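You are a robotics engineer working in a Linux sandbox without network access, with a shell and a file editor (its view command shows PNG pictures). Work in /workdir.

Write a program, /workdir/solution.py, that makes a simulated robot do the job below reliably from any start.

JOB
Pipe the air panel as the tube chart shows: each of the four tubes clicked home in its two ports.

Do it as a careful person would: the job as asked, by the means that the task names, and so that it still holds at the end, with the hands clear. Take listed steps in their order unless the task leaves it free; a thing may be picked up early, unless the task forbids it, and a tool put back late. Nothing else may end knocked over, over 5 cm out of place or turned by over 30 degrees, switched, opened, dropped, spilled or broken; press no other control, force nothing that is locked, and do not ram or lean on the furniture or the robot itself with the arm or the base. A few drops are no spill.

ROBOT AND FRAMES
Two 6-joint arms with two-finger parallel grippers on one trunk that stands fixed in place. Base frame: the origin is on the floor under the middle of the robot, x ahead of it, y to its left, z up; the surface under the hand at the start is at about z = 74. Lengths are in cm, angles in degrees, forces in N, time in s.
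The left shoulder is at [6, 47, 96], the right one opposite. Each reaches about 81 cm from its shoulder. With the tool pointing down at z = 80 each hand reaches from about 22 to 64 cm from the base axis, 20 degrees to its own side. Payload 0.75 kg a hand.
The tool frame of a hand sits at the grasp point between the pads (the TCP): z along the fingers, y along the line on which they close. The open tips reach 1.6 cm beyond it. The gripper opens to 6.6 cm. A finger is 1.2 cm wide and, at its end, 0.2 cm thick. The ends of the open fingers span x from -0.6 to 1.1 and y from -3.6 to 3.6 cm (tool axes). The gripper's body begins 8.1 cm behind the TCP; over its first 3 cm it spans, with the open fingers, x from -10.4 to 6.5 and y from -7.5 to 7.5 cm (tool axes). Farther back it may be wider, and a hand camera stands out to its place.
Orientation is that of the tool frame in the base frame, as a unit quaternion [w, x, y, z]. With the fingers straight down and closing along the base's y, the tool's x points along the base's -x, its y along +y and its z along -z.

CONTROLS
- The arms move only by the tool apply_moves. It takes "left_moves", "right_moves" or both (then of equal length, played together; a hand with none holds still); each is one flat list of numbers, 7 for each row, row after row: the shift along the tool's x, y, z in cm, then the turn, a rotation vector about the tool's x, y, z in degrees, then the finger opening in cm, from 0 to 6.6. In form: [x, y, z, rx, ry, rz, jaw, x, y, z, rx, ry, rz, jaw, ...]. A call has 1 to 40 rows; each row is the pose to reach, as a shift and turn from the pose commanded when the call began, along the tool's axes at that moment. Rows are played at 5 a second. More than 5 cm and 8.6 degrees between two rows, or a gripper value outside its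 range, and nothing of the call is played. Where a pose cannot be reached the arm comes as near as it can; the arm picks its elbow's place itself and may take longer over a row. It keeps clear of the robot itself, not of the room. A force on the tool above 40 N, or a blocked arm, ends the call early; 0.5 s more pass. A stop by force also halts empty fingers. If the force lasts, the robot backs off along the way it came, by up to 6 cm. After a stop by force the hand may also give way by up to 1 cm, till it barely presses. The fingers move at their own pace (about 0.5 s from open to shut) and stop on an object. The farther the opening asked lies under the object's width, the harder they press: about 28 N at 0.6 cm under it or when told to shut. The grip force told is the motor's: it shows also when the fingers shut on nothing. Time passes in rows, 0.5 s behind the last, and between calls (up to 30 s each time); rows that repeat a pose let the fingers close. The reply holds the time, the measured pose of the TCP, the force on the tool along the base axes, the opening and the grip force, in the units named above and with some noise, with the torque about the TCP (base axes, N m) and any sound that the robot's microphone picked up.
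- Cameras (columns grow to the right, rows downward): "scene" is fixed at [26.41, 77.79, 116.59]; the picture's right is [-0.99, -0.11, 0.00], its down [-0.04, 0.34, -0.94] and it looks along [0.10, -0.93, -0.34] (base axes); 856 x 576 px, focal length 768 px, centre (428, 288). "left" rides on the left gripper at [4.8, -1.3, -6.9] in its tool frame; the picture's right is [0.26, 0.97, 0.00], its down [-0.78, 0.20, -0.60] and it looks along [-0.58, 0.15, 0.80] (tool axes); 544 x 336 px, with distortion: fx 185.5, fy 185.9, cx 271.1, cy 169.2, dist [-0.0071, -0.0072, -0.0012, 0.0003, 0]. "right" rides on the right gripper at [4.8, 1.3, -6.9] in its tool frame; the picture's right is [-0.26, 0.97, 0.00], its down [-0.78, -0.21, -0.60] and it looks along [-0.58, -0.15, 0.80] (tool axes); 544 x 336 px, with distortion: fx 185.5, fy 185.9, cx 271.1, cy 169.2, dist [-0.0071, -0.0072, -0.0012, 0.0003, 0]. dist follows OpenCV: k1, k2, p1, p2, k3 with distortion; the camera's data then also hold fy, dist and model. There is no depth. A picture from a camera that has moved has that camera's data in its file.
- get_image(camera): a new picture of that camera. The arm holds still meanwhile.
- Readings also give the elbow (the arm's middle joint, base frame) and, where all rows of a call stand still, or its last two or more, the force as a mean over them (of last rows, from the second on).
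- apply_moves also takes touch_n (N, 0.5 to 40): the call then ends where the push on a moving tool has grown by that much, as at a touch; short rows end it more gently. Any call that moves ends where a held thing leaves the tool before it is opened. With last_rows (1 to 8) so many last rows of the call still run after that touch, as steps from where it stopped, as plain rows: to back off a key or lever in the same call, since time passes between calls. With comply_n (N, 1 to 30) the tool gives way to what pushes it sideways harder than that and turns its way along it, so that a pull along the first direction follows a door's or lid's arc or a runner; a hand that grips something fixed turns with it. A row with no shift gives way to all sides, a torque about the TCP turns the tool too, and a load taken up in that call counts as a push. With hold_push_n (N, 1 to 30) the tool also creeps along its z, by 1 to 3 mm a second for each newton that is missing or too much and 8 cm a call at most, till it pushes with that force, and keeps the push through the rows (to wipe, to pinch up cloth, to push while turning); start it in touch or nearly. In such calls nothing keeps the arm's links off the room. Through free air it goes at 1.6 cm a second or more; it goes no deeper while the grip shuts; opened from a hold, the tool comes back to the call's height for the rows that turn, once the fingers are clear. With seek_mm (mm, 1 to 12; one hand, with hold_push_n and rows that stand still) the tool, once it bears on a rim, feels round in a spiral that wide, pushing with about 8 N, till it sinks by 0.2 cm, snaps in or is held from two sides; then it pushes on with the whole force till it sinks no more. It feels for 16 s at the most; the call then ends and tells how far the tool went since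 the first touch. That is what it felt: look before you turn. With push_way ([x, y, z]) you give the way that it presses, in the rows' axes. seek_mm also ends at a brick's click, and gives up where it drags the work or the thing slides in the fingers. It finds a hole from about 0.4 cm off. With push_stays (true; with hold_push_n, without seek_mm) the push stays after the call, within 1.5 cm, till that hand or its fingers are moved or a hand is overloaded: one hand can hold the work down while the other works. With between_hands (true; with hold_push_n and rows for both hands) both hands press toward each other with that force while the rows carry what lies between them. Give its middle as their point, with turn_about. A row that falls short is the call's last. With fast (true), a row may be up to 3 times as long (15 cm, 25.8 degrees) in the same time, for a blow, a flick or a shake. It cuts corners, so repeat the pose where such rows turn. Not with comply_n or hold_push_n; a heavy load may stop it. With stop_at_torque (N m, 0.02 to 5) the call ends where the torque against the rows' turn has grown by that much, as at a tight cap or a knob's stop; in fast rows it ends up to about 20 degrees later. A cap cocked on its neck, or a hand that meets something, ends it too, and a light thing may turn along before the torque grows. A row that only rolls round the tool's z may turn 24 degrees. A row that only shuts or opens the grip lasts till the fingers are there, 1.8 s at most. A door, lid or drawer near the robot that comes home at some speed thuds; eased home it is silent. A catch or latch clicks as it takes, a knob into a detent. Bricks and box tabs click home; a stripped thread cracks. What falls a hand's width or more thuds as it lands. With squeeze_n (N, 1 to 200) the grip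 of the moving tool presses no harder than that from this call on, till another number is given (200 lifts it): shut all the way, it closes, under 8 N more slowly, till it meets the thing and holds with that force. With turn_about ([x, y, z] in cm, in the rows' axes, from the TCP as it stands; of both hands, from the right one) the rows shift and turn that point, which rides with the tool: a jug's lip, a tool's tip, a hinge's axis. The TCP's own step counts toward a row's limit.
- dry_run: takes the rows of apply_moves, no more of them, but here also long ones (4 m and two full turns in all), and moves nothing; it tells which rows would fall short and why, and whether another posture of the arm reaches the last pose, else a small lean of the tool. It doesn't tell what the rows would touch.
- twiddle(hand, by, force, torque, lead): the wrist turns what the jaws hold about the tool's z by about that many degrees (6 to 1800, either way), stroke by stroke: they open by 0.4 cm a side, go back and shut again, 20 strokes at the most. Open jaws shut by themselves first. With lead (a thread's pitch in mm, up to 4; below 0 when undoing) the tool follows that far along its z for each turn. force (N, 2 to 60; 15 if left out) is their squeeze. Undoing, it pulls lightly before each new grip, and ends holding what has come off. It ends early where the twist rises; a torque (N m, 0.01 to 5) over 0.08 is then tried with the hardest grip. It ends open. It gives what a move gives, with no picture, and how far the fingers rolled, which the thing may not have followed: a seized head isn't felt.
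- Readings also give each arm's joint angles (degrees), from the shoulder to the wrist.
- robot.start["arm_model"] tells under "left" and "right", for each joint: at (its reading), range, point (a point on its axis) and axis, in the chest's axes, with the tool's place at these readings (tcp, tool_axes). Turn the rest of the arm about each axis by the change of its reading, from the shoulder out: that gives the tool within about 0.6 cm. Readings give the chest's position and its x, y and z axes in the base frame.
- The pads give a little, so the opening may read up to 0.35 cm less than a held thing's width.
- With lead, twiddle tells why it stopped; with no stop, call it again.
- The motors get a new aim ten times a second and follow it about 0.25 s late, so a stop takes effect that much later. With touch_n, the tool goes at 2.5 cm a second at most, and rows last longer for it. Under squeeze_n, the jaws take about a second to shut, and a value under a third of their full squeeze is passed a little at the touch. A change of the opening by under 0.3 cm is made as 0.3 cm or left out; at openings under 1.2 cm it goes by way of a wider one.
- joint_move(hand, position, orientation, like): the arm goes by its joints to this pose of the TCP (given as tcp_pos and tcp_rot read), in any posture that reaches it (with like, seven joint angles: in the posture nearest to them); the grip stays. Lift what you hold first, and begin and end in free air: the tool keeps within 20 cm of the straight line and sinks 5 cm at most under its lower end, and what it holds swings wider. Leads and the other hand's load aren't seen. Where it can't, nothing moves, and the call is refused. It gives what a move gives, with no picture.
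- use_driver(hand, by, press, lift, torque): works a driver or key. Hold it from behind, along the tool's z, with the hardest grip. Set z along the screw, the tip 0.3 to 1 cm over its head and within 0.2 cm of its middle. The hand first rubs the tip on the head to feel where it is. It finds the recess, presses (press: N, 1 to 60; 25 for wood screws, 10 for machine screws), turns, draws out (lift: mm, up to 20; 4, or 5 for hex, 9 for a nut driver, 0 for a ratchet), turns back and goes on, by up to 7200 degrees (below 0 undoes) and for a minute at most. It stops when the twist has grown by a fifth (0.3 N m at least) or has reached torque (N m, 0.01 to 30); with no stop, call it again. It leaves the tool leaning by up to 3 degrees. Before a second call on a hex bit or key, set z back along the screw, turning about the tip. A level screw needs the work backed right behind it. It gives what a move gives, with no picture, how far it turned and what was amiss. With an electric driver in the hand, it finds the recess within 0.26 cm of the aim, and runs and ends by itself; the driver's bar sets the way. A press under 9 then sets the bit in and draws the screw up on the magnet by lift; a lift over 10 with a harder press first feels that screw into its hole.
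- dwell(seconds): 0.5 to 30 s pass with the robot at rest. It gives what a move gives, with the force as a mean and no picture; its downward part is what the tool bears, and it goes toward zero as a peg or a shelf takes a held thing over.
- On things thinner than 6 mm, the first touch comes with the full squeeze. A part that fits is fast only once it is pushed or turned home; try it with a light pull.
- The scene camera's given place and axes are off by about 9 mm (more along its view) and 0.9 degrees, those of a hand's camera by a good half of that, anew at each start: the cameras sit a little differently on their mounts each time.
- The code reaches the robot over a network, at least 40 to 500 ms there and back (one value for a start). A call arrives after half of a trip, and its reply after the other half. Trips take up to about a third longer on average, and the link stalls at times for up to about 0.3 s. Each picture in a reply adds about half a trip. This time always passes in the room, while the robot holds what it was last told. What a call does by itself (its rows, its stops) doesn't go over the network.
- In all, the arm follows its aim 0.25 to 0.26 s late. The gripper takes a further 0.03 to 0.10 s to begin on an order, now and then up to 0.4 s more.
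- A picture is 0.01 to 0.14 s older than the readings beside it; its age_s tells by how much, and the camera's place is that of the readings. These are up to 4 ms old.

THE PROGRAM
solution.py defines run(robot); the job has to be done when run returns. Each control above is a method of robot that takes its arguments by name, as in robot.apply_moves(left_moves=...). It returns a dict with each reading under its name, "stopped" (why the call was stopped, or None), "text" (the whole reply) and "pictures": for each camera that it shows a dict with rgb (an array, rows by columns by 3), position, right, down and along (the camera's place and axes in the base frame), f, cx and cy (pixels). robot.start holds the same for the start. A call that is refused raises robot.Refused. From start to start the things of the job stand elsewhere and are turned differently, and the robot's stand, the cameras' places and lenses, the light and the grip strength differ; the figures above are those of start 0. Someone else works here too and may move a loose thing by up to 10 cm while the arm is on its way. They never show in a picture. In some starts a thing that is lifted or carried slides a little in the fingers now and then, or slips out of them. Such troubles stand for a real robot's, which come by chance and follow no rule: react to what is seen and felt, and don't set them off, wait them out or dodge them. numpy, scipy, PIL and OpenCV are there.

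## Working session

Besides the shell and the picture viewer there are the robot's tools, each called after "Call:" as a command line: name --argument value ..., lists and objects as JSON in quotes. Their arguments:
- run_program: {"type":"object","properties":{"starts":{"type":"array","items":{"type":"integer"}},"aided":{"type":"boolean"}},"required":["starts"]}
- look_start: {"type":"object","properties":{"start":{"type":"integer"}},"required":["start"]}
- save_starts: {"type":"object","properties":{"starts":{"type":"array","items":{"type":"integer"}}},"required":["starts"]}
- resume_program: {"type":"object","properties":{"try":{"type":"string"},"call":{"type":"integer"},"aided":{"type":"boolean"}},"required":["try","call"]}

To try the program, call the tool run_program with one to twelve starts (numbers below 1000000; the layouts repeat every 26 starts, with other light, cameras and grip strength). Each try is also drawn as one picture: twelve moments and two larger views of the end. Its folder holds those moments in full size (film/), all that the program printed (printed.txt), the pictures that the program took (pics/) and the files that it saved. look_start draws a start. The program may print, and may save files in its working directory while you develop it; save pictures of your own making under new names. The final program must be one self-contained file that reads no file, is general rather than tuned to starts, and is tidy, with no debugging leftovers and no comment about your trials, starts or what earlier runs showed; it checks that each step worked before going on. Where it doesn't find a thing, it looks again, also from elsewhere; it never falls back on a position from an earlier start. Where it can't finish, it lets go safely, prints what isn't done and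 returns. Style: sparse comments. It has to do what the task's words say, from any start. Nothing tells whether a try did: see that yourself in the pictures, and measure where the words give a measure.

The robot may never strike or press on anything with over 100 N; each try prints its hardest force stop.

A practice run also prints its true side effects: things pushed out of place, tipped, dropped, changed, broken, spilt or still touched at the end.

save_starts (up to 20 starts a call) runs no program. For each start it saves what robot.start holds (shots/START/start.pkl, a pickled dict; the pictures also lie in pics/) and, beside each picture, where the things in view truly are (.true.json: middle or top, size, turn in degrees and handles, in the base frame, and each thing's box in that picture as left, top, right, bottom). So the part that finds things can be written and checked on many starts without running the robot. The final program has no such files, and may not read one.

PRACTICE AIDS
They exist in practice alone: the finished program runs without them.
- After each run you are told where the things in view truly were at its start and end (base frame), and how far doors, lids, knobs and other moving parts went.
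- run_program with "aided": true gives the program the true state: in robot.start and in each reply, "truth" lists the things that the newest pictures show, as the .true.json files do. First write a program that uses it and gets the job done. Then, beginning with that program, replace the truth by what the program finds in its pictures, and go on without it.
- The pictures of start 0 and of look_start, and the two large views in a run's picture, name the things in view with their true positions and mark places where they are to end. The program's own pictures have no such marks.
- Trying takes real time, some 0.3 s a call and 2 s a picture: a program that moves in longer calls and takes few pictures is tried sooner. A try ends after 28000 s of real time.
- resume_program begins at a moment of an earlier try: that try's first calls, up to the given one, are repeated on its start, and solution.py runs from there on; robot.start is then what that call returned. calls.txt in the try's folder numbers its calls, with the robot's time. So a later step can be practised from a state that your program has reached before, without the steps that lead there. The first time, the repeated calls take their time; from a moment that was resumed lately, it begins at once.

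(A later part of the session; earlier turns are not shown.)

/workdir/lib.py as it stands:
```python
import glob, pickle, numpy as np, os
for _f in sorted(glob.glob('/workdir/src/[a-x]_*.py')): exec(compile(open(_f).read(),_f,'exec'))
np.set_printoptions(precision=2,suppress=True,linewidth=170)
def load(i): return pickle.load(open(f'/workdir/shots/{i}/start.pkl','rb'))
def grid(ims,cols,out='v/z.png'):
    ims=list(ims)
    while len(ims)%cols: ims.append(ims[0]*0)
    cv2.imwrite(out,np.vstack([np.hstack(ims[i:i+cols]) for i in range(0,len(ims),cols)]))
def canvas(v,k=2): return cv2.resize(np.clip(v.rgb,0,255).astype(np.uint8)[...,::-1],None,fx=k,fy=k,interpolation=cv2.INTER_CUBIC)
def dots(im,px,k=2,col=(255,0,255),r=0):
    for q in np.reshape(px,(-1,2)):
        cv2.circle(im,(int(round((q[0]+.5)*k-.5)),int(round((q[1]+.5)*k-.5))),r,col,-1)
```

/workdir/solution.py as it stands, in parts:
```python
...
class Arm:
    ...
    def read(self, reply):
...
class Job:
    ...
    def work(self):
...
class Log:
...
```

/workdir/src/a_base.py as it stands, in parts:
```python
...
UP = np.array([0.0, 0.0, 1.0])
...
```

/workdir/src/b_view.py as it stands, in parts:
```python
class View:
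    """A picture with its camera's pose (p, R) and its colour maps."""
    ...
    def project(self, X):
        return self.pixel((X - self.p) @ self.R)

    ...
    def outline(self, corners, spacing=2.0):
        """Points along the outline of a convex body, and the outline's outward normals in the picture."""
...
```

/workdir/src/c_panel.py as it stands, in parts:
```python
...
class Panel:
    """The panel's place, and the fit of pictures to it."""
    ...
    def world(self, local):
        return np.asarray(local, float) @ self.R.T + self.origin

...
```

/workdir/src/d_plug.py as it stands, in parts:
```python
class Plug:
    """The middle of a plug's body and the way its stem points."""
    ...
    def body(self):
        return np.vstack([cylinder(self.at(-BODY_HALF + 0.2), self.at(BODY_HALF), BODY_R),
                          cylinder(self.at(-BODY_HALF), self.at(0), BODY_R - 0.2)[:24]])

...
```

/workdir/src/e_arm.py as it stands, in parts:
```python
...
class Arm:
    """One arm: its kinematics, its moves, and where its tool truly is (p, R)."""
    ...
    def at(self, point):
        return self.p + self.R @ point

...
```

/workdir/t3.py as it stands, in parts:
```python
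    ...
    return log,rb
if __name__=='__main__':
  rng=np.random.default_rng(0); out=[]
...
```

```bash
cd /workdir && grep -n -E "====|!!!!|insert|snap" runs/013_start1/notes.txt | cut -c1-170; sed -n 1,110p runs/013_start1/notes.txt | cut -c1-200
```

```text
6:  0 p0   0s ==== pipe left red [38.99 -0.34 74.80] 52 A
19: 10 p3  28s insert A 35 1.05
45: 34 p10  78s     ['heard: snap']
52: 42 p13  91s ==== pipe left green [27.95 17.06 74.74] 52 B
65: 52 p16 116s insert B 20 1.50
103: 86 p25 189s     ['heard: snap']
110: 94 p28 203s ==== pipe right green [35.84 -13.73 75.34] 52 PULL
123:104 p31 224s insert PULL 70 0.97
239:197 p58 416s     ['heard: snap']
246:205 p61 430s ==== pipe left blue [33.21 -7.20 74.74] 52 P
259:215 p64 458s insert P 30 1.12
331:274 p81 577s     ['heard: snap']
338:282 p84 592s ==== pipe left blue [33.15 27.34 75.23] 52 AIR
351:293 p87 616s insert AIR 50 0.70
380:319 p94 669s     ['heard: snap']
386:327 p97 684s ==== pipe left red [40.26 28.04 75.53] 60 PUSH
399:337 p100 706s insert PUSH -75 5.59
592:486 p143 1006s     ['heard: snap']
598:494 p146 1022s ==== pipe left yellow [37.18 14.91 74.78] 52 PEDAL
611:504 p149 1049s insert PEDAL 40 0.71
640:530 p156 1103s     ['heard: snap']
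  0 p0   0s init left 200 [0.40 0.17 0.02]
  0 p0   0s init right 173 [-0.52 -0.05 0.17]
  0 p0   0s panel [46.99 9.35 0.00] -0.50 [1.07 -0.73 -1.02 0.01 0.00 -0.00]
  0 p0   0s found red ([38.99 -0.34 74.80] [0.02 -1.00 -0.10] 1.92) ([40.60 30.83 74.83] [0.07 0.99 0.08] 0.85)
  0 p0   0s cost 4.67
  0 p0   0s ==== pipe left red [38.99 -0.34 74.80] 52 A
  3 p1  14s   look left 0 [0.00 0.00 0.00]
  3 p1  14s   plug ([39.61 -0.19 74.80] [-0.06 -1.00 0.00] 0.94) ([39.61 -0.20 74.84] [-0.05 -1.00 0.04] 0.94)
  3 p1  14s   off [-2.63 -0.19 2.96] [-5.40 0.67 -4.36]
  5 p2  19s   look left 14 [0.00 0.00 0.00]
  5 p2  19s   plug ([39.60 -0.15 74.80] [-0.06 -1.00 -0.01] 0.96) ([39.60 -0.15 74.78] [-0.06 -1.00 -0.02] 0.96)
  5 p2  19s   off [0.17 -0.01 -0.18] [-0.26 -0.21 -0.45]
  6 p2  22s   down [0.04 -0.22 0.77]
  7 p2  24s   down [0.15 -0.05 0.02] [-0.80 -0.20 5.10]
  8 p2  26s   grip 1.36 [0.31 0.00 1.17] [0.79 -0.00 0.62]
 10 p3  28s   look left 33 [-0.59 -0.30 0.05]
 10 p3  28s   held [0.25 0.05 1.27] 52.63 0.79 1.36
 10 p3  28s       est-truth rad/tan/z [-0.06 -0.05 -0.01] tilt 90.81 90
 10 p3  28s insert A 35 1.05
 13 p4  39s   look left 255 [0.04 -0.53 0.08]
 14 p5  39s   held [0.25 0.05 1.24] 53.88 0.54 1.36
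 14 p5  39s   both [0.29 0.05 1.11] 50.53 0.56 22
 14 p5  39s       est-truth rad/tan/z [0.07 -0.03 0.09] tilt 3.17 0
 14 p5  39s   tip [0.18 -0.65 2.08] 3.17
 16 p6  42s   look left 274 [-0.00 -0.01 0.00]
 17 p7  42s   held [0.23 0.04 1.28] 54.18 0.63 1.36
 17 p7  42s   both [0.27 0.01 1.15] 51.61 0.62 21
 17 p7  42s       est-truth rad/tan/z [0.05 0.07 0.02] tilt 2.85 3
 17 p7  42s   tip [0.12 0.20 0.70] 2.85
 18 p7  46s     at [-0.04 0.03 0.55]
 19 p7  48s     at [0.02 -0.04 0.29]
 20 p7  51s    peck [0.00 0.00 0.00] [0.01 -0.06 -0.07] [-2.80 3.10 3.80]
 21 p7  53s     in [0.07 0.05 -0.36] [-4.80 7.00 6.30]
 22 p7  56s     in [0.08 0.04 -0.46] [-6.30 8.90 9.30]
 23 p7  58s     in [0.09 0.03 -0.69] [-5.10 7.20 11.30]
 24 p8  58s   look left 236 [-0.05 0.04 -0.00]
 25 p9  58s   held [0.22 0.04 1.25] 52.43 0.70 1.36
 25 p9  58s   both [0.26 0.02 1.14] 49.78 0.66 22
 25 p9  58s       est-truth rad/tan/z [0.11 0.09 0.04] tilt 5.12 4
 25 p9  58s   tip [0.08 0.16 -0.67] 5.12
 29 p10  66s   look left 241 [0.02 -0.03 0.00]
 29 p10  66s   heel [-0.09 0.11 0.13]
 30 p10  68s   heel [-0.00 0.02 -0.11]
 33 p10  75s   press 10 [-0.02 0.06 0.16] [0.50 0.60 11.80] 0.56
 34 p10  78s     ['heard: snap']
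 34 p10  78s   press 17 [-0.07 0.04 -0.37] [3.50 -5.10 17.60] 0.56
 41 p12  91s   look left 117 [0.06 0.22 -0.03]
 42 p13  91s   look right 114 [-0.01 0.10 0.06]
 42 p13  91s found red ([42.96 25.66 76.50] [-0.53 0.20 -0.82] 1.67)
 42 p13  91s found green ([29.69 -14.03 74.76] [0.08 -0.99 -0.07] 2.05) ([27.95 17.06 74.74] [-0.10 0.99 -0.01] 1.26)
 42 p13  91s cost 10.26
 42 p13  91s ==== pipe left green [27.95 17.06 74.74] 52 B
 45 p14 104s   look left 70 [0.06 -0.04 -0.04]
 45 p14 104s   plug ([28.01 17.24 74.66] [-0.05 1.00 0.01] 0.94) ([28.01 17.24 74.65] [-0.05 1.00 0.01] 0.94)
 45 p14 104s   off [-1.96 -0.40 3.01] [1.44 0.36 -3.12]
 47 p15 107s   look left 19 [0.00 0.00 0.00]
 47 p15 107s   plug ([28.06 17.21 74.68] [-0.05 1.00 0.00] 0.94) ([28.06 17.21 74.69] [-0.05 1.00 0.00] 0.94)
 47 p15 107s   off [-0.25 -0.13 0.17] [0.44 0.32 -0.32]
 48 p15 110s   down [-0.01 0.12 0.40]
 49 p15 113s   down [-0.08 0.01 0.11] [-1.80 4.60 6.20]
 50 p15 114s   grip 1.36 [0.28 0.00 1.25] [0.78 -0.00 0.62]
 52 p16 116s   look left 49 [-0.02 0.04 0.01]
 52 p16 116s   held [0.16 0.05 1.35] 47.83 0.84 1.36
 52 p16 116s       est-truth rad/tan/z [0.07 -0.08 -0.26] tilt 86.13 90
 52 p16 116s insert B 20 1.50
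 55 p17 129s   look left 333 [-0.16 -0.15 -0.06]
 56 p18 129s   held [0.12 0.05 1.37] 46.76 0.65 1.36
 56 p18 129s   both [0.20 0.01 1.18] 46.94 0.61 19
 56 p18 129s       est-truth rad/tan/z [0.18 0.09 0.03] tilt 3.19 4
 56 p18 129s   tip [-0.09 0.01 2.51] 3.19
 58 p19 133s   look left 316 [-0.00 -0.01 -0.02]
 59 p20 133s   held [0.13 0.05 1.34] 45.98 0.84 1.36
 59 p20 133s   both [0.13 0.05 1.34] 46.01 0.66 14
 59 p20 133s       est-truth rad/tan/z [0.32 0.07 -0.00] tilt 1.49 5
 59 p20 133s   tip [0.12 -0.12 0.48] 1.49
 60 p20 136s     at [0.12 0.01 0.53]
 61 p20 139s     at [-0.12 0.03 0.17]
 62 p20 142s     at [0.00 -0.02 0.49]
 63 p20 144s    peck [0.00 0.00 0.00] [0.07 -0.05 -0.05] [-1.30 -0.70 2.20]
 64 p20 146s     in [0.08 -0.06 -0.05] [0.20 -2.80 7.40]
 66 p21 149s   look left 298 [0.00 0.02 -0.00]
 67 p22 149s   held [0.14 0.04 1.32] 46.89 0.78 1.36
 67 p22 149s   both [0.21 0.01 1.16] 47.91 0.67 17
 67 p22 149s       est-truth rad/tan/z [0.08 0.08 0.03] tilt 1.14 5
 67 p22 149s   tip [-0.36 0.12 0.41] 1.14
 68 p22 153s     at [-0.00 0.09 0.40]
 69 p22 155s     at [0.05 0.01 0.63]
 70 p22 158s     at [0.06 -0.08 0.42]
 71 p22 160s     at [-0.05 0.02 0.07]
 72 p22 162s    peck [-0.06 0.03 0.00] [0.04 0.07 -0.07] [1.20 1.30 3.00]
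 73 p22 165s     in [0.16 0.13 -0.28] [1.20 0.10 2.60]
 74 p22 167s     in [0.16 0.16 -0.37] [1.80 1.70 6.40]
 75 p22 170s     in [0.14 0.11 -0.73] [0.60 2.10 7.60]
 76 p23 170s   look left 277 [0.01 0.00 0.04]
 77 p24 170s   held [0.11 0.04 1.36] 47.37 0.78 1.36
 77 p24 170s   both [0.18 0.02 1.23] 50.27 0.60 19
 77 p24 170s       est-truth rad/tan/z [0.13 0.07 0.01] tilt 2.72 4
 77 p24 170s   tip [0.11 0.12 -0.71] 2.72
 81 p25 177s   look left 311 [0.01 -0.02 -0.03]
 81 p25 177s   heel [-0.11 0.19 -0.06]
 82 p25 180s   heel [-0.03 0.10 -0.19]
 85 p25 187s   press 10 [-0.16 0.08 0.07] [-2.00 3.40 12.40] 0.56
 86 p25 189s     ['heard: snap']
 86 p25 189s   press 17 [-0.12 -0.09 -0.42] [1.50 -2.80 17.40] 0.56
 93 p27 203s   look left 118 [0.04 0.15 -0.00]
 94 p28 203s   look right 110 [-0.05 0.03 0.02]
 94 p28 203s found red ([42.97 25.60 76.54] [-0.37 0.29 -0.88] 1.68)
 94 p28 203s found green ([35.84 -13.73 75.34] [-0.85 -0.38 -0.37] 1.95)
 94 p28 203s cost 9.69
 94 p28 203s ==== pipe right green [35.84 -13.73 75.34] 52 PULL
```

View /workdir/runs/013_start1/film.png

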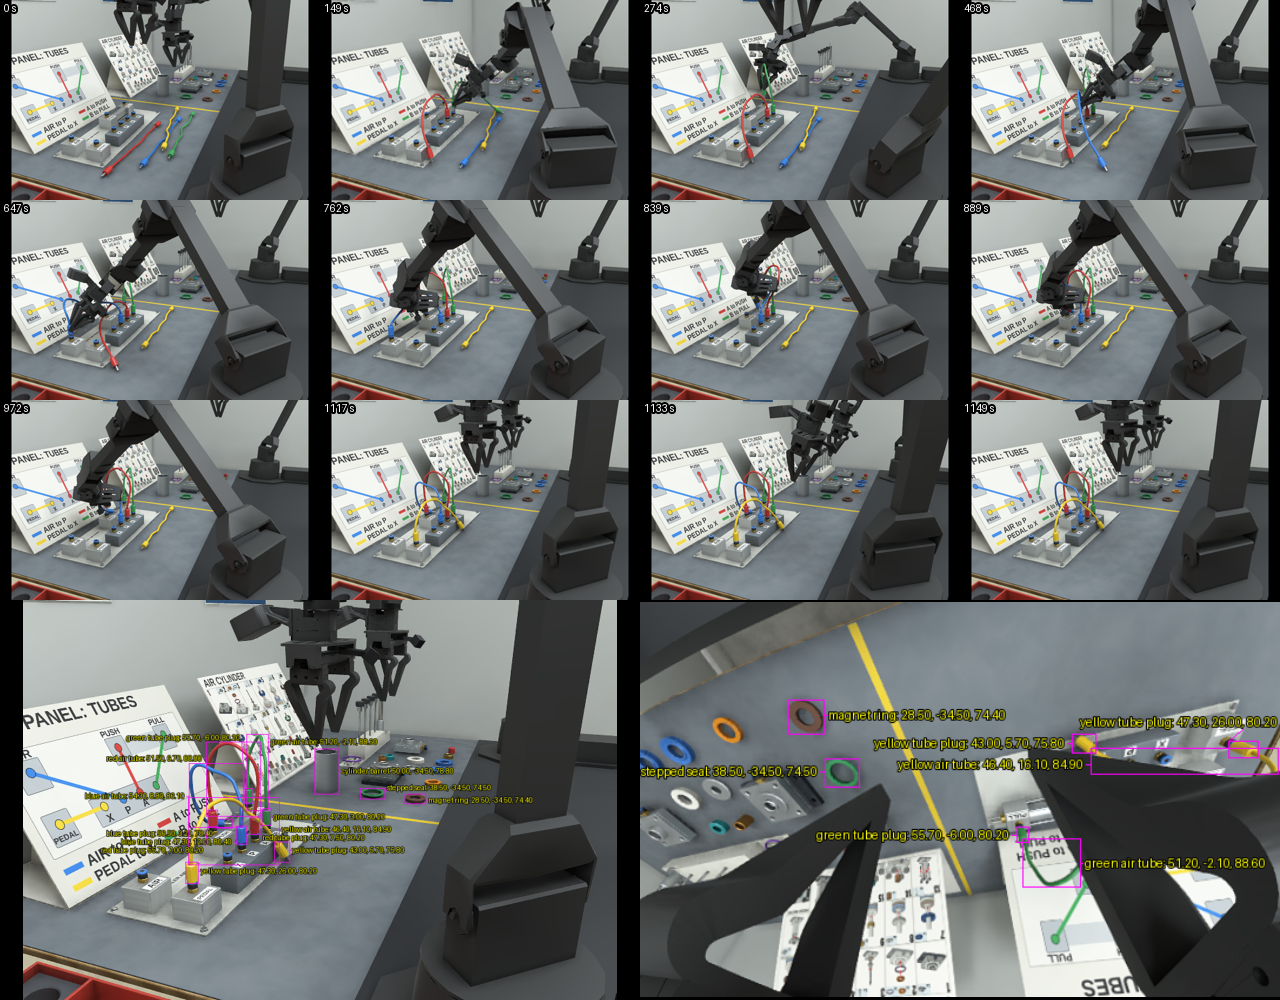

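```bash
cd /workdir && sed -n 110,240p runs/013_start1/notes.txt | grep -v -E "look|held|  at " | cut -c1-140
```

```text
 94 p28 203s ==== pipe right green [35.84 -13.73 75.34] 52 PULL
 97 p29 211s   plug ([35.93 -13.39 75.42] [-0.86 -0.36 -0.37] 0.78) ([35.93 -13.41 74.93] [-0.92 -0.37 0.10] 0.55)
 97 p29 211s   off [-1.22 -0.01 3.81] [-1.25 0.99 -1.33]
 99 p30 215s   plug ([35.94 -13.37 75.52] [-0.88 -0.37 -0.31] 0.77) ([35.97 -13.38 75.18] [-0.92 -0.36 0.15] 0.55)
 99 p30 215s   off [-0.06 0.07 0.13] [-1.75 3.64 -0.25]
100 p30 218s   down [-0.12 -0.03 0.33]
101 p30 220s   down [0.05 0.06 0.02] [-2.00 -1.90 0.70]
102 p30 222s   grip 1.36 [0.40 0.00 1.16] [0.79 -0.00 0.62]
104 p31 224s       est-truth rad/tan/z [-1.30 -0.22 0.67] tilt 74.65 69
104 p31 224s insert PULL 70 0.97
107 p33 232s   both [1.63 0.04 1.62] 50.98 0.80 24
107 p33 232s       est-truth rad/tan/z [0.01 0.01 -0.02] tilt 2.77 4
107 p33 232s   tip [-0.17 -0.75 1.06] 2.77
113 p33 247s    peck [0.00 0.00 0.00] [0.02 -0.06 -0.22] [-4.40 -2.60 3.00]
114 p33 250s     in [-0.05 -0.10 -0.40] [-0.70 -1.70 6.80]
115 p33 252s     in [-0.05 -0.08 -0.44] [-1.40 -1.70 6.90]
116 p33 254s     in [-0.06 -0.14 -0.57] [0.50 -1.00 9.20]
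119 p35 257s   both [1.55 -0.01 1.73] 46.77 0.75 18
119 p35 257s       est-truth rad/tan/z [0.02 0.04 0.03] tilt 6.78 8
119 p35 257s   tip [0.01 -0.02 -0.48] 6.78
122 p37 263s   both [1.50 -0.08 1.88] 33.45 0.77 19
122 p37 263s       est-truth rad/tan/z [0.09 -0.02 0.06] tilt 12.78 9
122 p37 263s   tip [0.12 0.18 -0.41] 12.78
125 p39 269s   both [1.54 -0.09 1.90] 33.12 0.78 23
125 p39 269s       est-truth rad/tan/z [0.03 -0.02 0.04] tilt 1.00 4
125 p39 269s   tip [0.13 0.31 2.42] 1.00
128 p41 273s   both [1.54 -0.08 1.87] 33.30 0.76 22
128 p41 273s       est-truth rad/tan/z [0.10 -0.03 -0.01] tilt 0.75 5
128 p41 273s   tip [-0.04 -0.17 1.17] 0.75
134 p41 288s    peck [-0.03 0.06 0.00] [0.01 0.04 -0.05] [-1.40 -0.50 2.10]
135 p41 291s     in [0.00 0.11 -0.08] [0.40 0.30 4.60]
138 p43 294s   both [1.53 -0.06 1.85] 34.02 0.79 23
138 p43 294s       est-truth rad/tan/z [0.08 0.01 0.05] tilt 1.01 4
138 p43 294s   tip [-0.03 0.11 0.73] 1.01
144 p43 309s    peck [-0.08 -0.08 0.00] [-0.11 -0.19 0.02] [-1.20 -0.60 2.80]
145 p43 312s     in [-0.01 -0.11 -0.01] [2.10 1.50 4.90]
148 p45 315s   both [1.56 -0.06 1.83] 34.71 0.78 22
148 p45 315s       est-truth rad/tan/z [0.08 -0.00 0.00] tilt 1.94 6
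148 p45 315s   tip [-0.03 -0.21 0.88] 1.94
154 p45 331s    peck [-0.01 0.11 0.00] [0.10 0.13 -0.17] [-0.20 -0.30 1.90]
155 p45 333s     in [0.11 0.16 -0.33] [-0.60 -1.20 4.70]
156 p45 335s     in [0.13 0.16 -0.37] [2.20 1.10 8.00]
157 p45 338s     in [0.09 0.12 -0.46] [4.20 2.40 10.50]
160 p47 340s   both [1.47 -0.05 1.95] 23.41 0.79 24
160 p47 340s       est-truth rad/tan/z [0.07 -0.03 0.02] tilt 9.56 4
160 p47 340s   tip [0.25 0.43 0.73] 9.56
163 p49 346s   both [1.43 -0.05 1.93] 26.86 0.83 22
163 p49 346s       est-truth rad/tan/z [0.02 -0.01 0.04] tilt 3.75 6
163 p49 346s   tip [-0.04 -0.25 0.72] 3.75
169 p49 362s    peck [-0.14 0.05 0.00] [-0.37 0.04 0.03] [-3.30 -0.80 3.60]
170 p49 364s     in [-0.27 0.05 -0.02] [2.50 2.10 5.30]
173 p51 367s   both [1.52 -0.03 1.87] 33.04 0.83 21
173 p51 367s       est-truth rad/tan/z [0.03 0.00 0.10] tilt 9.84 13
173 p51 367s   tip [-0.27 -0.21 1.01] 9.84
176 p53 374s   both [1.53 -0.03 1.89] 31.90 0.81 23
176 p53 374s       est-truth rad/tan/z [0.10 0.01 0.09] tilt 2.54 2
176 p53 374s   tip [0.38 0.12 1.77] 2.54
179 p55 377s   both [1.50 -0.04 1.92] 34.81 0.82 23
179 p55 377s       est-truth rad/tan/z [0.09 -0.03 0.07] tilt 2.79 4
179 p55 377s   tip [-0.31 -0.25 1.05] 2.79
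182 p55 386s    peck [-0.12 0.10 0.00] [-0.02 0.09 -0.11] [-2.00 0.00 1.40]
183 p55 388s     in [0.04 0.05 -0.38] [1.10 0.70 4.60]
184 p55 391s     in [-0.09 -0.11 -0.43] [1.40 -0.70 5.50]
185 p55 393s     in [-0.11 -0.22 -0.74] [0.90 -0.10 7.20]
187 p57 393s   both [1.45 -0.04 1.88] 28.56 0.64 14
187 p57 393s       est-truth rad/tan/z [0.05 -0.01 0.12] tilt 2.47 1
187 p57 393s   tip [0.06 0.08 -0.70] 2.47
191 p58 400s   heel [0.06 -0.15 -0.19]
192 p58 404s   heel [-0.08 0.05 -0.06]
195 p58 410s   press 10 [-0.09 -0.05 0.05] [1.00 -1.60 12.10] 0.56
196 p58 413s   press 17 [-0.01 -0.23 0.02] [-2.30 -0.90 17.70] 0.56
197 p58 416s     ['heard: snap']
197 p58 416s   press 22 [0.01 -0.18 -0.35] [3.90 2.50 21.90] 0.56
```

```bash
cd /workdir && grep -E "====|!!!!|insert|snap|stopped|reach" runs/013_start0/notes.txt | cut -c1-150;  grep -E "====|!!!!|insert|snap|stopped|reach" runs/013_start14/notes.txt | cut -c1-190
```

```text
  0 p0   0s ==== pipe right red [38.15 9.07 74.76] 52 A
 11 p3  32s insert A 25 0.49
 76 p37 190s !!!! trouble the stem did not go in
 84 p40 205s ==== pipe right red [40.90 -26.23 74.69] 60 A
 94 p43 231s insert A 25 0.45
197 p75 476s !!!! trouble the stem did not go in
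205 p78 489s ==== pipe right red [40.15 -5.54 74.78] 76 A
208 p79 500s !!!! trouble the plug cannot be taken this way
215 p82 512s ==== pipe right red [40.10 -5.60 74.89] 76 A
218 p83 523s !!!! trouble the plug cannot be taken this way
225 p86 534s ==== pipe left red [29.19 3.22 74.84] 52 A
236 p89 568s insert A 5 1.83
332 p111 787s ==== pipe right red [38.84 -1.31 75.42] 68 PUSH
344 p115 818s insert PUSH 60 0.92
457 p147 1076s !!!! trouble the stem did not go in
465 p150 1096s ==== pipe left red [29.67 6.63 74.72] 68 PUSH
476 p153 1122s insert PUSH -75 3.04
502 p160 1183s     ['heard: snap']
510 p163 1201s ==== pipe right green [26.84 9.60 74.71] 60 B
521 p166 1230s insert B 25 0.56
603 p198 1437s !!!! trouble the stem did not go in
611 p201 1452s ==== pipe right green [34.03 -4.67 75.06] 60 B
614 p202 1462s !!!! trouble the plug cannot be taken this way
621 p205 1473s ==== pipe right green [33.93 -24.44 75.33] 60 B
632 p208 1500s insert B 20 0.85
682 p224 1613s ==== pipe right green [32.37 0.49 74.99] 76 PULL
685 p225 1624s !!!! trouble the plug cannot be taken this way
692 p228 1634s ==== pipe right green [32.36 0.55 75.04] 68 PULL
695 p229 1643s !!!! trouble the plug cannot be taken this way
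702 p232 1653s ==== pipe right green [32.33 0.52 74.95] 76 PULL
705 p233 1664s !!!! trouble the plug cannot be taken this way
712 p236 1674s ==== pipe left green [32.40 0.57 75.03] 90 ([30.55 1.86 74.76] [-0.34 0.94 0.00])
732 p243 1724s ==== pipe right green [30.82 3.94 74.90] 76 PULL
735 p244 1734s !!!! trouble the plug cannot be taken this way
742 p247 1744s ==== pipe right green [30.83 3.97 74.95] 76 PULL
745 p248 1754s !!!! trouble the plug cannot be taken this way
752 p251 1764s ==== pipe left green [30.82 3.98 74.91] 90 ([32.45 4.57 74.76] [-0.17 0.98 0.00])
775 p259 1823s ==== pipe left green [31.38 5.43 75.16] 90 ([32.45 4.57 74.76] [-0.17 0.98 0.00])
796 p266 1876s ==== pipe left green [31.54 5.25 75.04] 90 ([32.45 4.57 74.76] [-0.17 0.98 0.00])
818 p274 1933s ==== pipe left green [31.47 5.47 75.20] 90 ([32.45 4.57 74.76] [-0.17 0.98 0.00])
  0 p0   0s ==== pipe right red [34.75 12.04 74.85] 52 A
  3 p1  12s !!!! trouble the plug is not where it was
 10 p4  23s ==== pipe left red [34.97 12.27 74.69] 68 A
 20 p7  46s insert A -35 1.28
 27 p11  67s     ['left hand out of reach, approached as far as the arm can: row 10 (row 10: joint 2 at its end (1 is at the shoulder); short by 0.3 cm and 1.0 degrees)']
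 27 p11  67s !!!! trouble out of reach
 28 p11  70s     ["left hand out of reach, approached as far as the arm can: row 8 (row 8: the arm would meet the robot's body; short by 3.0 cm and 0.0 degrees)", 'the left forearm leant on 
 28 p11  70s recover out of reach
 33 p14  80s ==== pipe right red [35.47 -33.91 74.73] 60 A
 43 p17 103s insert A -35 0.64
 66 p24 150s     ['heard: snap']
 74 p27 165s ==== pipe left red [39.80 4.76 75.56] 105 ([32.43 0.13 74.76] [-0.17 0.98 0.00])
 86 p32 195s !!!! trouble the hand did not settle over the plug
 93 p35 204s ==== pipe right green [29.93 -30.31 74.81] 60 B
103 p38 232s insert B -30 0.88
195 p62 417s ==== pipe right blue [35.45 -17.28 74.80] 52 P
206 p65 448s insert P -30 0.91
297 p101 615s !!!! trouble the stem did not go in
305 p104 628s ==== pipe right green [37.73 2.68 74.96] 60 PULL
308 p105 638s !!!! trouble the plug cannot be taken this way
315 p108 648s ==== pipe right red [39.53 4.80 75.54] 90 ([30.53 -2.58 74.76] [-0.34 0.94 0.00])
320 p110 663s !!!! trouble the plug cannot be taken this way
327 p113 673s ==== pipe right blue [33.87 -12.78 74.85] 68 P
338 p116 700s insert P -25 1.38
455 p150 937s !!!! trouble the stem did not go in
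463 p153 951s ==== pipe right yellow [23.29 -36.11 74.67] 52 X
467 p154 968s     ["right hand out of reach, approached as far as the arm can: row 6 (row 6: the arm would meet the robot's body; short by 0.4 cm and 0.0 degrees)"]
467 p154 968s !!!! trouble out of reach
474 p157 981s ==== pipe right blue [33.48 -12.38 74.96] 52 P
485 p160 1009s insert P -30 0.92
573 p198 1167s !!!! trouble the stem did not go in
581 p201 1179s ==== pipe left blue [44.24 15.05 74.72] 68 P
593 p205 1207s insert P -30 0.86
704 p237 1436s !!!! trouble the stem did not go in
712 p240 1449s ==== pipe right blue [35.23 -31.73 74.74] 52 P
723 p243 1483s insert P -30 0.92
783 p260 1610s     ['heard: snap']
791 p263 1624s ==== pipe left blue [35.43 7.70 75.61] 52 AIR
806 p268 1656s insert AIR -35 0.51
851 p279 1749s     ['heard: snap']
859 p282 1762s ==== pipe right green [37.65 2.73 74.96] 68 PULL
862 p283 1773s !!!! trouble the plug cannot be taken this way
869 p286 1783s ==== pipe left yellow [22.67 -4.94 74.82] 76 X
871 p286 1796s     ["left hand out of reach, approached as far as the arm can: row 31 (row 31: the arm would meet the robot's body; short by 2.1 cm and 0.0 degrees)"]
871 p286 1796s !!!! trouble out of reach
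878 p289 1808s ==== pipe right yellow [23.26 -36.21 74.66] 60 PEDAL
880 p289 1822s     ["right hand out of reach, approached as far as the arm can: row 34 (row 34: the arm would meet the robot's body; short by 0.8 cm and 0.0 degrees)"]
880 p289 1822s !!!! trouble out of reach
887 p292 1836s ==== pipe left red [39.15 4.74 75.09] 120 ([34.77 2.47 74.76] [0.00 1.00 0.00])
899 p297 1863s !!!! trouble the hand did not settle over the plug
906 p300 1873s ==== pipe right yellow [22.70 -4.78 74.73] 68 PEDAL
908 p300 1885s     ["right hand out of reach, approached as far as the arm can: row 22 (row 22: the arm would meet the robot's body; short by 0.4 cm and 0.0 degrees)"]
908 p300 1885s !!!! trouble out of reach
915 p303 1896s ==== pipe right green [37.61 2.71 74.94] 76 PULL
925 p306 1920s insert PULL 60 2.42
974 p324 2019s     ['the right forearm leant on something, up to 48 N', 'hardest press of base, trunk or arm so far: 48 N', 'stops so far: 1', 'stopped in row 6 (right hand): the arm was blo
974 p324 2019s !!!! trouble stopped in row 6 (right hand): the arm was blocked (forearm on something outside); the commanded pose is now the measured one
974 p324 2019s recover out of reach
```

```bash
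cd /workdir && sed -n 1,100p runs/013_start0/notes.txt | grep -v -E "  at " | cut -c1-140; grep -E "leant|blocked" runs/013_start*/notes.txt | cut -c1-420
```

```text
  0 p0   0s init left 120 [-0.42 0.21 -0.09]
  0 p0   0s init right 120 [0.06 -0.19 0.40]
  0 p0   0s panel [47.03 -0.89 0.00] -0.24 [-0.05 -0.03 0.65 0.00 -0.01 0.00]
  0 p0   0s found red ([37.76 -22.21 74.71] [0.05 -1.00 -0.08] 1.60) ([38.15 9.07 74.76] [0.09 0.99 -0.04] 1.50)
  0 p0   0s cost 1.63
  0 p0   0s ==== pipe right red [38.15 9.07 74.76] 52 A
  3 p1  13s   look right 38 [-0.45 -0.19 -0.17]
  3 p1  13s   plug ([38.03 9.29 74.90] [0.02 1.00 -0.03] 0.88)
  3 p1  13s   off [-2.09 -0.03 2.97] [2.34 -1.35 5.56]
  5 p2  18s   look right 0 [0.00 0.00 0.00]
  5 p2  18s   plug ([38.15 9.29 75.09] [0.03 1.00 0.02] 0.89) ([38.15 9.28 75.06] [0.02 1.00 -0.02] 0.90)
  5 p2  18s   off [-0.30 -0.28 -0.09] [-0.58 0.71 0.43]
  7 p2  25s   down [-0.05 -0.14 0.39]
  8 p2  27s   down [0.15 -0.01 0.21] [-1.50 -4.40 4.80]
  9 p2  29s   grip 1.35 [0.17 -0.00 1.24] [0.79 -0.00 0.62]
 11 p3  32s   look right 36 [-0.11 -0.18 -0.23]
 11 p3  32s   held [0.21 -0.06 1.36] 58.67 0.71 1.35
 11 p3  32s       est-truth rad/tan/z [0.10 -0.08 0.11] tilt 95.90 90
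 11 p3  32s insert A 25 0.49
 13 p4  40s   look right 337 [-0.80 0.23 -0.34]
 14 p5  40s   held [-0.00 -0.07 1.56] 45.64 0.52 1.35
 14 p5  40s   both [0.18 -0.03 1.21] 52.43 0.49 22
 14 p5  40s       est-truth rad/tan/z [0.01 0.06 0.02] tilt 6.34 6
 14 p5  40s   tip [-0.70 0.31 2.31] 6.34
 16 p6  46s   look right 381 [0.01 0.04 0.07]
 17 p7  46s   held [-0.00 -0.05 1.57] 43.80 0.50 1.35
 17 p7  46s   both [-0.02 -0.05 1.59] 42.05 0.37 8
 17 p7  46s       est-truth rad/tan/z [0.49 0.02 -0.05] tilt 9.05 1
 17 p7  46s   tip [0.82 -0.10 1.06] 9.05
 19 p8  54s   look right 414 [-0.00 0.10 0.08]
 20 p9  54s   held [0.00 -0.05 1.59] 41.72 0.67 1.35
 20 p9  54s   both [0.08 -0.02 1.42] 37.85 0.50 15
 20 p9  54s       est-truth rad/tan/z [0.44 -0.01 -0.13] tilt 6.68 8
 20 p9  54s   tip [0.32 0.11 1.56] 6.68
 22 p10  60s   look right 379 [-0.01 0.03 0.00]
 23 p11  60s   held [0.04 -0.05 1.51] 41.75 0.72 1.35
 23 p11  60s   both [0.15 -0.01 1.20] 47.80 0.58 20
 23 p11  60s       est-truth rad/tan/z [0.06 0.00 0.00] tilt 9.76 15
 23 p11  60s   tip [-0.76 -0.15 0.81] 9.76
 25 p12  68s   look right 409 [0.03 -0.05 0.03]
 26 p13  68s   held [-0.04 0.00 1.64] 44.88 0.46 1.35
 26 p13  68s   both [-0.03 0.01 1.62] 44.30 0.40 6
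 26 p13  68s       est-truth rad/tan/z [0.55 -0.02 -0.04] tilt 4.09 5
 26 p13  68s   tip [0.85 0.03 1.14] 4.09
 32 p13  86s    peck [0.00 0.00 0.00] [0.07 -0.06 -0.06] [-1.50 -3.00 4.90]
 33 p13  89s     in [0.08 -0.02 -0.07] [-2.00 -2.20 8.20]
 35 p14  92s   look right 387 [-0.01 -0.00 -0.02]
 36 p15  92s   held [0.00 -0.03 1.58] 40.11 0.62 1.35
 36 p15  92s   both [0.06 -0.01 1.51] 33.44 0.46 13
 36 p15  92s       est-truth rad/tan/z [0.50 -0.04 -0.05] tilt 13.94 6
 36 p15  92s   tip [0.34 0.05 0.69] 13.94
 38 p16 101s   look right 400 [-0.01 0.08 0.02]
 39 p17 101s   held [0.18 0.00 1.16] 36.39 0.58 1.35
 39 p17 101s   both [0.15 -0.01 1.23] 41.80 0.57 18
 39 p17 101s       est-truth rad/tan/z [0.18 -0.05 -0.04] tilt 8.67 20
 39 p17 101s   tip [-0.41 -0.38 1.06] 8.67
 41 p18 108s   look right 429 [0.03 -0.03 0.01]
 42 p19 108s   held [0.06 -0.04 1.47] 43.83 0.71 1.35
 42 p19 108s   both [0.18 -0.00 1.20] 49.08 0.61 21
 42 p19 108s       est-truth rad/tan/z [0.04 -0.01 0.08] tilt 7.18 11
 42 p19 108s   tip [-0.39 -0.03 1.17] 7.18
 44 p20 116s   look right 410 [-0.01 -0.00 0.00]
 45 p21 116s   held [-0.04 -0.02 1.65] 42.94 0.62 1.35
 45 p21 116s   both [-0.04 -0.02 1.65] 41.74 0.39 7
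 45 p21 116s       est-truth rad/tan/z [0.60 0.01 -0.08] tilt 6.24 4
 45 p21 116s   tip [0.54 0.28 0.91] 6.24
 47 p22 122s   look right 423 [0.01 -0.01 0.01]
 48 p23 122s   held [0.02 -0.04 1.56] 41.26 0.67 1.35
 48 p23 122s   both [0.09 -0.02 1.38] 39.11 0.52 16
 48 p23 122s       est-truth rad/tan/z [0.39 -0.05 -0.07] tilt 4.82 9
 48 p23 122s   tip [0.19 0.00 1.42] 4.82
 50 p24 128s   look right 426 [-0.01 0.02 0.00]
 51 p25 128s   held [0.04 -0.05 1.50] 42.96 0.68 1.35
 51 p25 128s   both [0.15 -0.02 1.21] 48.00 0.59 21
 51 p25 128s       est-truth rad/tan/z [0.09 0.04 0.00] tilt 8.93 14
 51 p25 128s   tip [-0.42 -0.29 1.00] 8.93
 53 p26 136s   look right 408 [-0.01 -0.02 0.04]
 54 p27 136s   held [-0.00 -0.03 1.58] 43.70 0.57 1.35
 54 p27 136s   both [-0.01 -0.03 1.59] 42.29 0.43 7
 54 p27 136s       est-truth rad/tan/z [0.53 -0.05 -0.13] tilt 4.44 5
 54 p27 136s   tip [0.25 0.25 0.85] 4.44
 60 p27 154s    peck [-0.14 -0.06 0.00] [-0.33 0.05 -0.54] [-3.80 -2.60 0.20]
 61 p27 156s     in [-0.46 -0.44 -1.30] [-1.10 -2.00 1.10]
 62 p28 156s   look right 274 [0.00 -0.04 -0.13]
 63 p29 156s   held [0.07 -0.03 1.50] 43.55 0.65 1.35
 63 p29 156s   both [0.18 0.02 1.25] 49.74 0.55 21
 63 p29 156s       est-truth rad/tan/z [0.06 0.07 -0.01] tilt 4.20 7
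 63 p29 156s   tip [-1.10 -0.64 -1.32] 4.20
 65 p30 161s   look right 364 [0.01 0.04 0.11]
 66 p31 161s   held [-0.00 -0.03 1.60] 41.58 0.59 1.35
runs/013_start14/notes.txt: 28 p11  70s     ["left hand out of reach, approached as far as the arm can: row 8 (row 8: the arm would meet the robot's body; short by 3.0 cm and 0.0 degrees)", 'the left forearm leant on something, up to 11 N']
runs/013_start14/notes.txt: 29 p11  77s     ['the left forearm leant on something, up to 11 N']
runs/013_start14/notes.txt:974 p324 2019s     ['the right forearm leant on something, up to 48 N', 'hardest press of base, trunk or arm so far: 48 N', 'stops so far: 1', 'stopped in row 6 (right hand): the arm was blocked (forearm on something outside); the commanded pose is now the measured one']
runs/013_start14/notes.txt:974 p324 2019s !!!! trouble stopped in row 6 (right hand): the arm was blocked (forearm on something outside); the commanded pose is now the measured one
runs/013_start14/notes.txt:975 p324 2028s     ['the right forearm leant on something, up to 18 N', 'heard: thud', 'hardest press of base, trunk or arm so far: 48 N', 'stops so far: 1']
```

View /workdir/runs/013_start14/film.png

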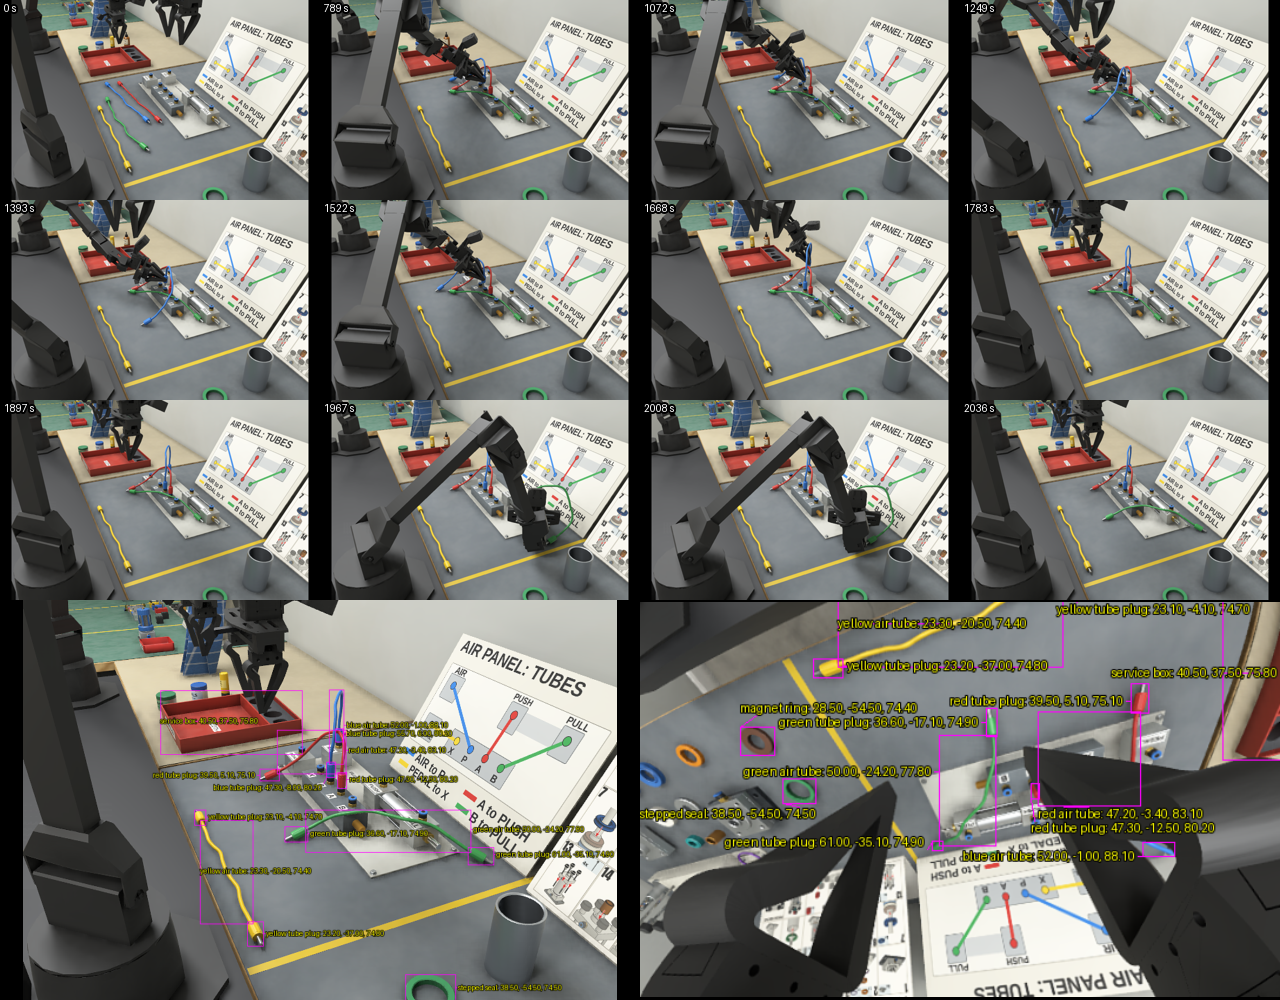

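```bash
cd /workdir && cat > rp.py <<'E'
from lib import *
import re
class Replay:
    """Plays a logged run back to the job."""
    class Refused(Exception): pass
    class End(BaseException): pass
    def __init__(self, d, upto=10**9):
        self.log=pickle.load(open(f'runs/{d}/log.pkl','rb')); self.start=self.log[0][2]; self.i=0; self.k=0; self.upto=upto
        self.files=sorted((f for f in glob.glob(f'runs/{d}/pics/*.png') if not f.split('/')[-1].startswith('000_')),key=lambda f:int(f.split('/')[-1].split('_')[0]))
    def __getattr__(self,name):
        def g(**kw):
            self.i+=1
            if self.i>=len(self.log) or self.i>self.upto: raise Replay.End()
            n,k,out=self.log[self.i]
            if n!=name or k.get('camera')!=kw.get('camera'): print('diverged at',self.i,n,name); raise Replay.End()
            if name=='get_image':
                out=dict(out); c=kw['camera']; out['pictures']={c:dict(out['pictures'][c],rgb=cv2.imread(self.files[self.k])[...,::-1].copy())}; self.k+=1
            return out
        return g
E
cat > collect.py <<'E'
# replays a run with its own solution.py and stores every in-hand situation
import sys,types,pickle,numpy as np
from rp import Replay
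d=sys.argv[1]; m=types.ModuleType('m'); exec(open(f'runs/{d}/solution.py').read(),m.__dict__)
rb=Replay(d); robot=m.Log(rb); out=[]; orig=m.Job.in_hand
def pack(v): return dict(p=v.p,R=v.R,f=v.f,c=v.c,k=v.k)
def in_hand(self,arm,held,views,*a,**k):
    T=[t for t in robot.items[-1][2].get('truth') or [] if t['name']==held.colour+' tube plug']
    rec=dict(call=rb.i,files=rb.files[rb.k-len(views):rb.k],views=[pack(v) for v in views],p=arm.p,R=arm.R,opening=arm.opening,side=arm.side,colour=held.colour,
        held=(held.c,held.a),truth=T,origin=self.panel.origin.copy(),PR=self.panel.R,filled=dict(self.panel.filled))
    out.append(rec); f=orig(self,arm,held,views,*a,**k); rec['fit']=(f.c,f.a); return f
m.Job.in_hand=in_hand
try: m.Job(robot).work()
except Replay.End: pass
pickle.dump(out,open(f'runs/{d}/hand.pkl','wb')); print(d,len(out),rb.i,len(rb.log))
E
(python3 collect.py 013_start0 & python3 collect.py 013_start1; wait; python3 collect.py 013_start14) 2>&1 | tail
```

```text
not clicked: ['X']
013_start1 62 558 559
not clicked: ['X', 'P', 'A', 'B', 'PEDAL', 'AIR', 'PULL']
013_start0 93 838 839
not clicked: ['X', 'B', 'PEDAL', 'PUSH', 'PULL']
013_start14 116 980 981
```

```bash
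cd /workdir && cat > hand.py <<'E'
from lib import *
import sys
def getview(f,d):
    v=View(dict(position=d['p'],right=d['R'][:,0],down=d['R'][:,1],along=d['R'][:,2],f=d['f'][0],fy=d['f'][1],cx=d['c'][0],cy=d['c'][1],dist=d['k'],rgb=cv2.imread(f)[...,::-1].copy())); return v
def situation(r):
    arm=Arm.__new__(Arm); arm.p,arm.R,arm.opening=r['p'],r['R'],r['opening']; arm.sign=1 if r['side']=='right' else -1
    pan=Panel(r['origin'],0); pan.R=r['PR']; pan.filled=r['filled']; o=pan.origin
    O=np.array([47.3+5*round((o[0]-47.3)/5),5*round((o[1]+.2)/5)-.2,0])
    T=min(r['truth'],key=lambda t:np.linalg.norm(pan.world(t['centre']-O)-arm.p)) if r['truth'] else None
    mid=pan.world(T['centre']-O) if T else None
    return arm,pan,[getview(f,d) for f,d in zip(r['files'],r['views'])],mid,T
def crop(v,centre,half,k,marks=(),flip=False):
    c=np.round(v.project(centre)).astype(int); x0,y0=c-half
    M=np.array([[k,0,-k*x0+(k-1)/2],[0,k,-k*y0+(k-1)/2]],float)
    im=cv2.warpAffine((255*np.clip(v.rgb/255,0,1)**.7).astype(np.uint8)[...,::-1].copy(),M,(int(2*half*k),)*2,flags=cv2.INTER_CUBIC)
    for X,col in marks:
        for q in np.reshape(v.project(X),(-1,2)): cv2.circle(im,tuple(np.round(M@np.r_[q,1]).astype(int).tolist()),1,col,-1)
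    return im[::-1,::-1].copy() if flip else im
if __name__=='__main__':
    ims=[]
    for a in sys.argv[1:]:
        d,call=a.split(':'); R=pickle.load(open(f'runs/{d}/hand.pkl','rb')); r=min(R,key=lambda r:abs(r['call']-int(call)))
        arm,pan,views,mid,T=situation(r); c,ax=r['fit']; fit=Plug('red',arm.at(c),arm.R@ax)
        tr=Plug('red',mid+0.7*UP,-UP)
        for v,half,k in zip(views,(50,30),(3,5)):
            im=crop(v,fit.at(.5),half,k,[(v.outline(fit.body(),3)[0],(255,0,255)),(v.outline(tr.body(),3)[0],(0,255,255))],half==50)
            cv2.putText(im,'%s t%s'%(a[4:],T['tilt']),(3,14),0,.5,(255,255,255),1); ims.append(im)
    grid(ims,4)
E
python3 hand.py 013_start0:14 013_start0:17 013_start0:45 013_start1:17 013_start1:59 013_start14:215 013_start14:345 013_start1:345
```

```text
(no output)
```

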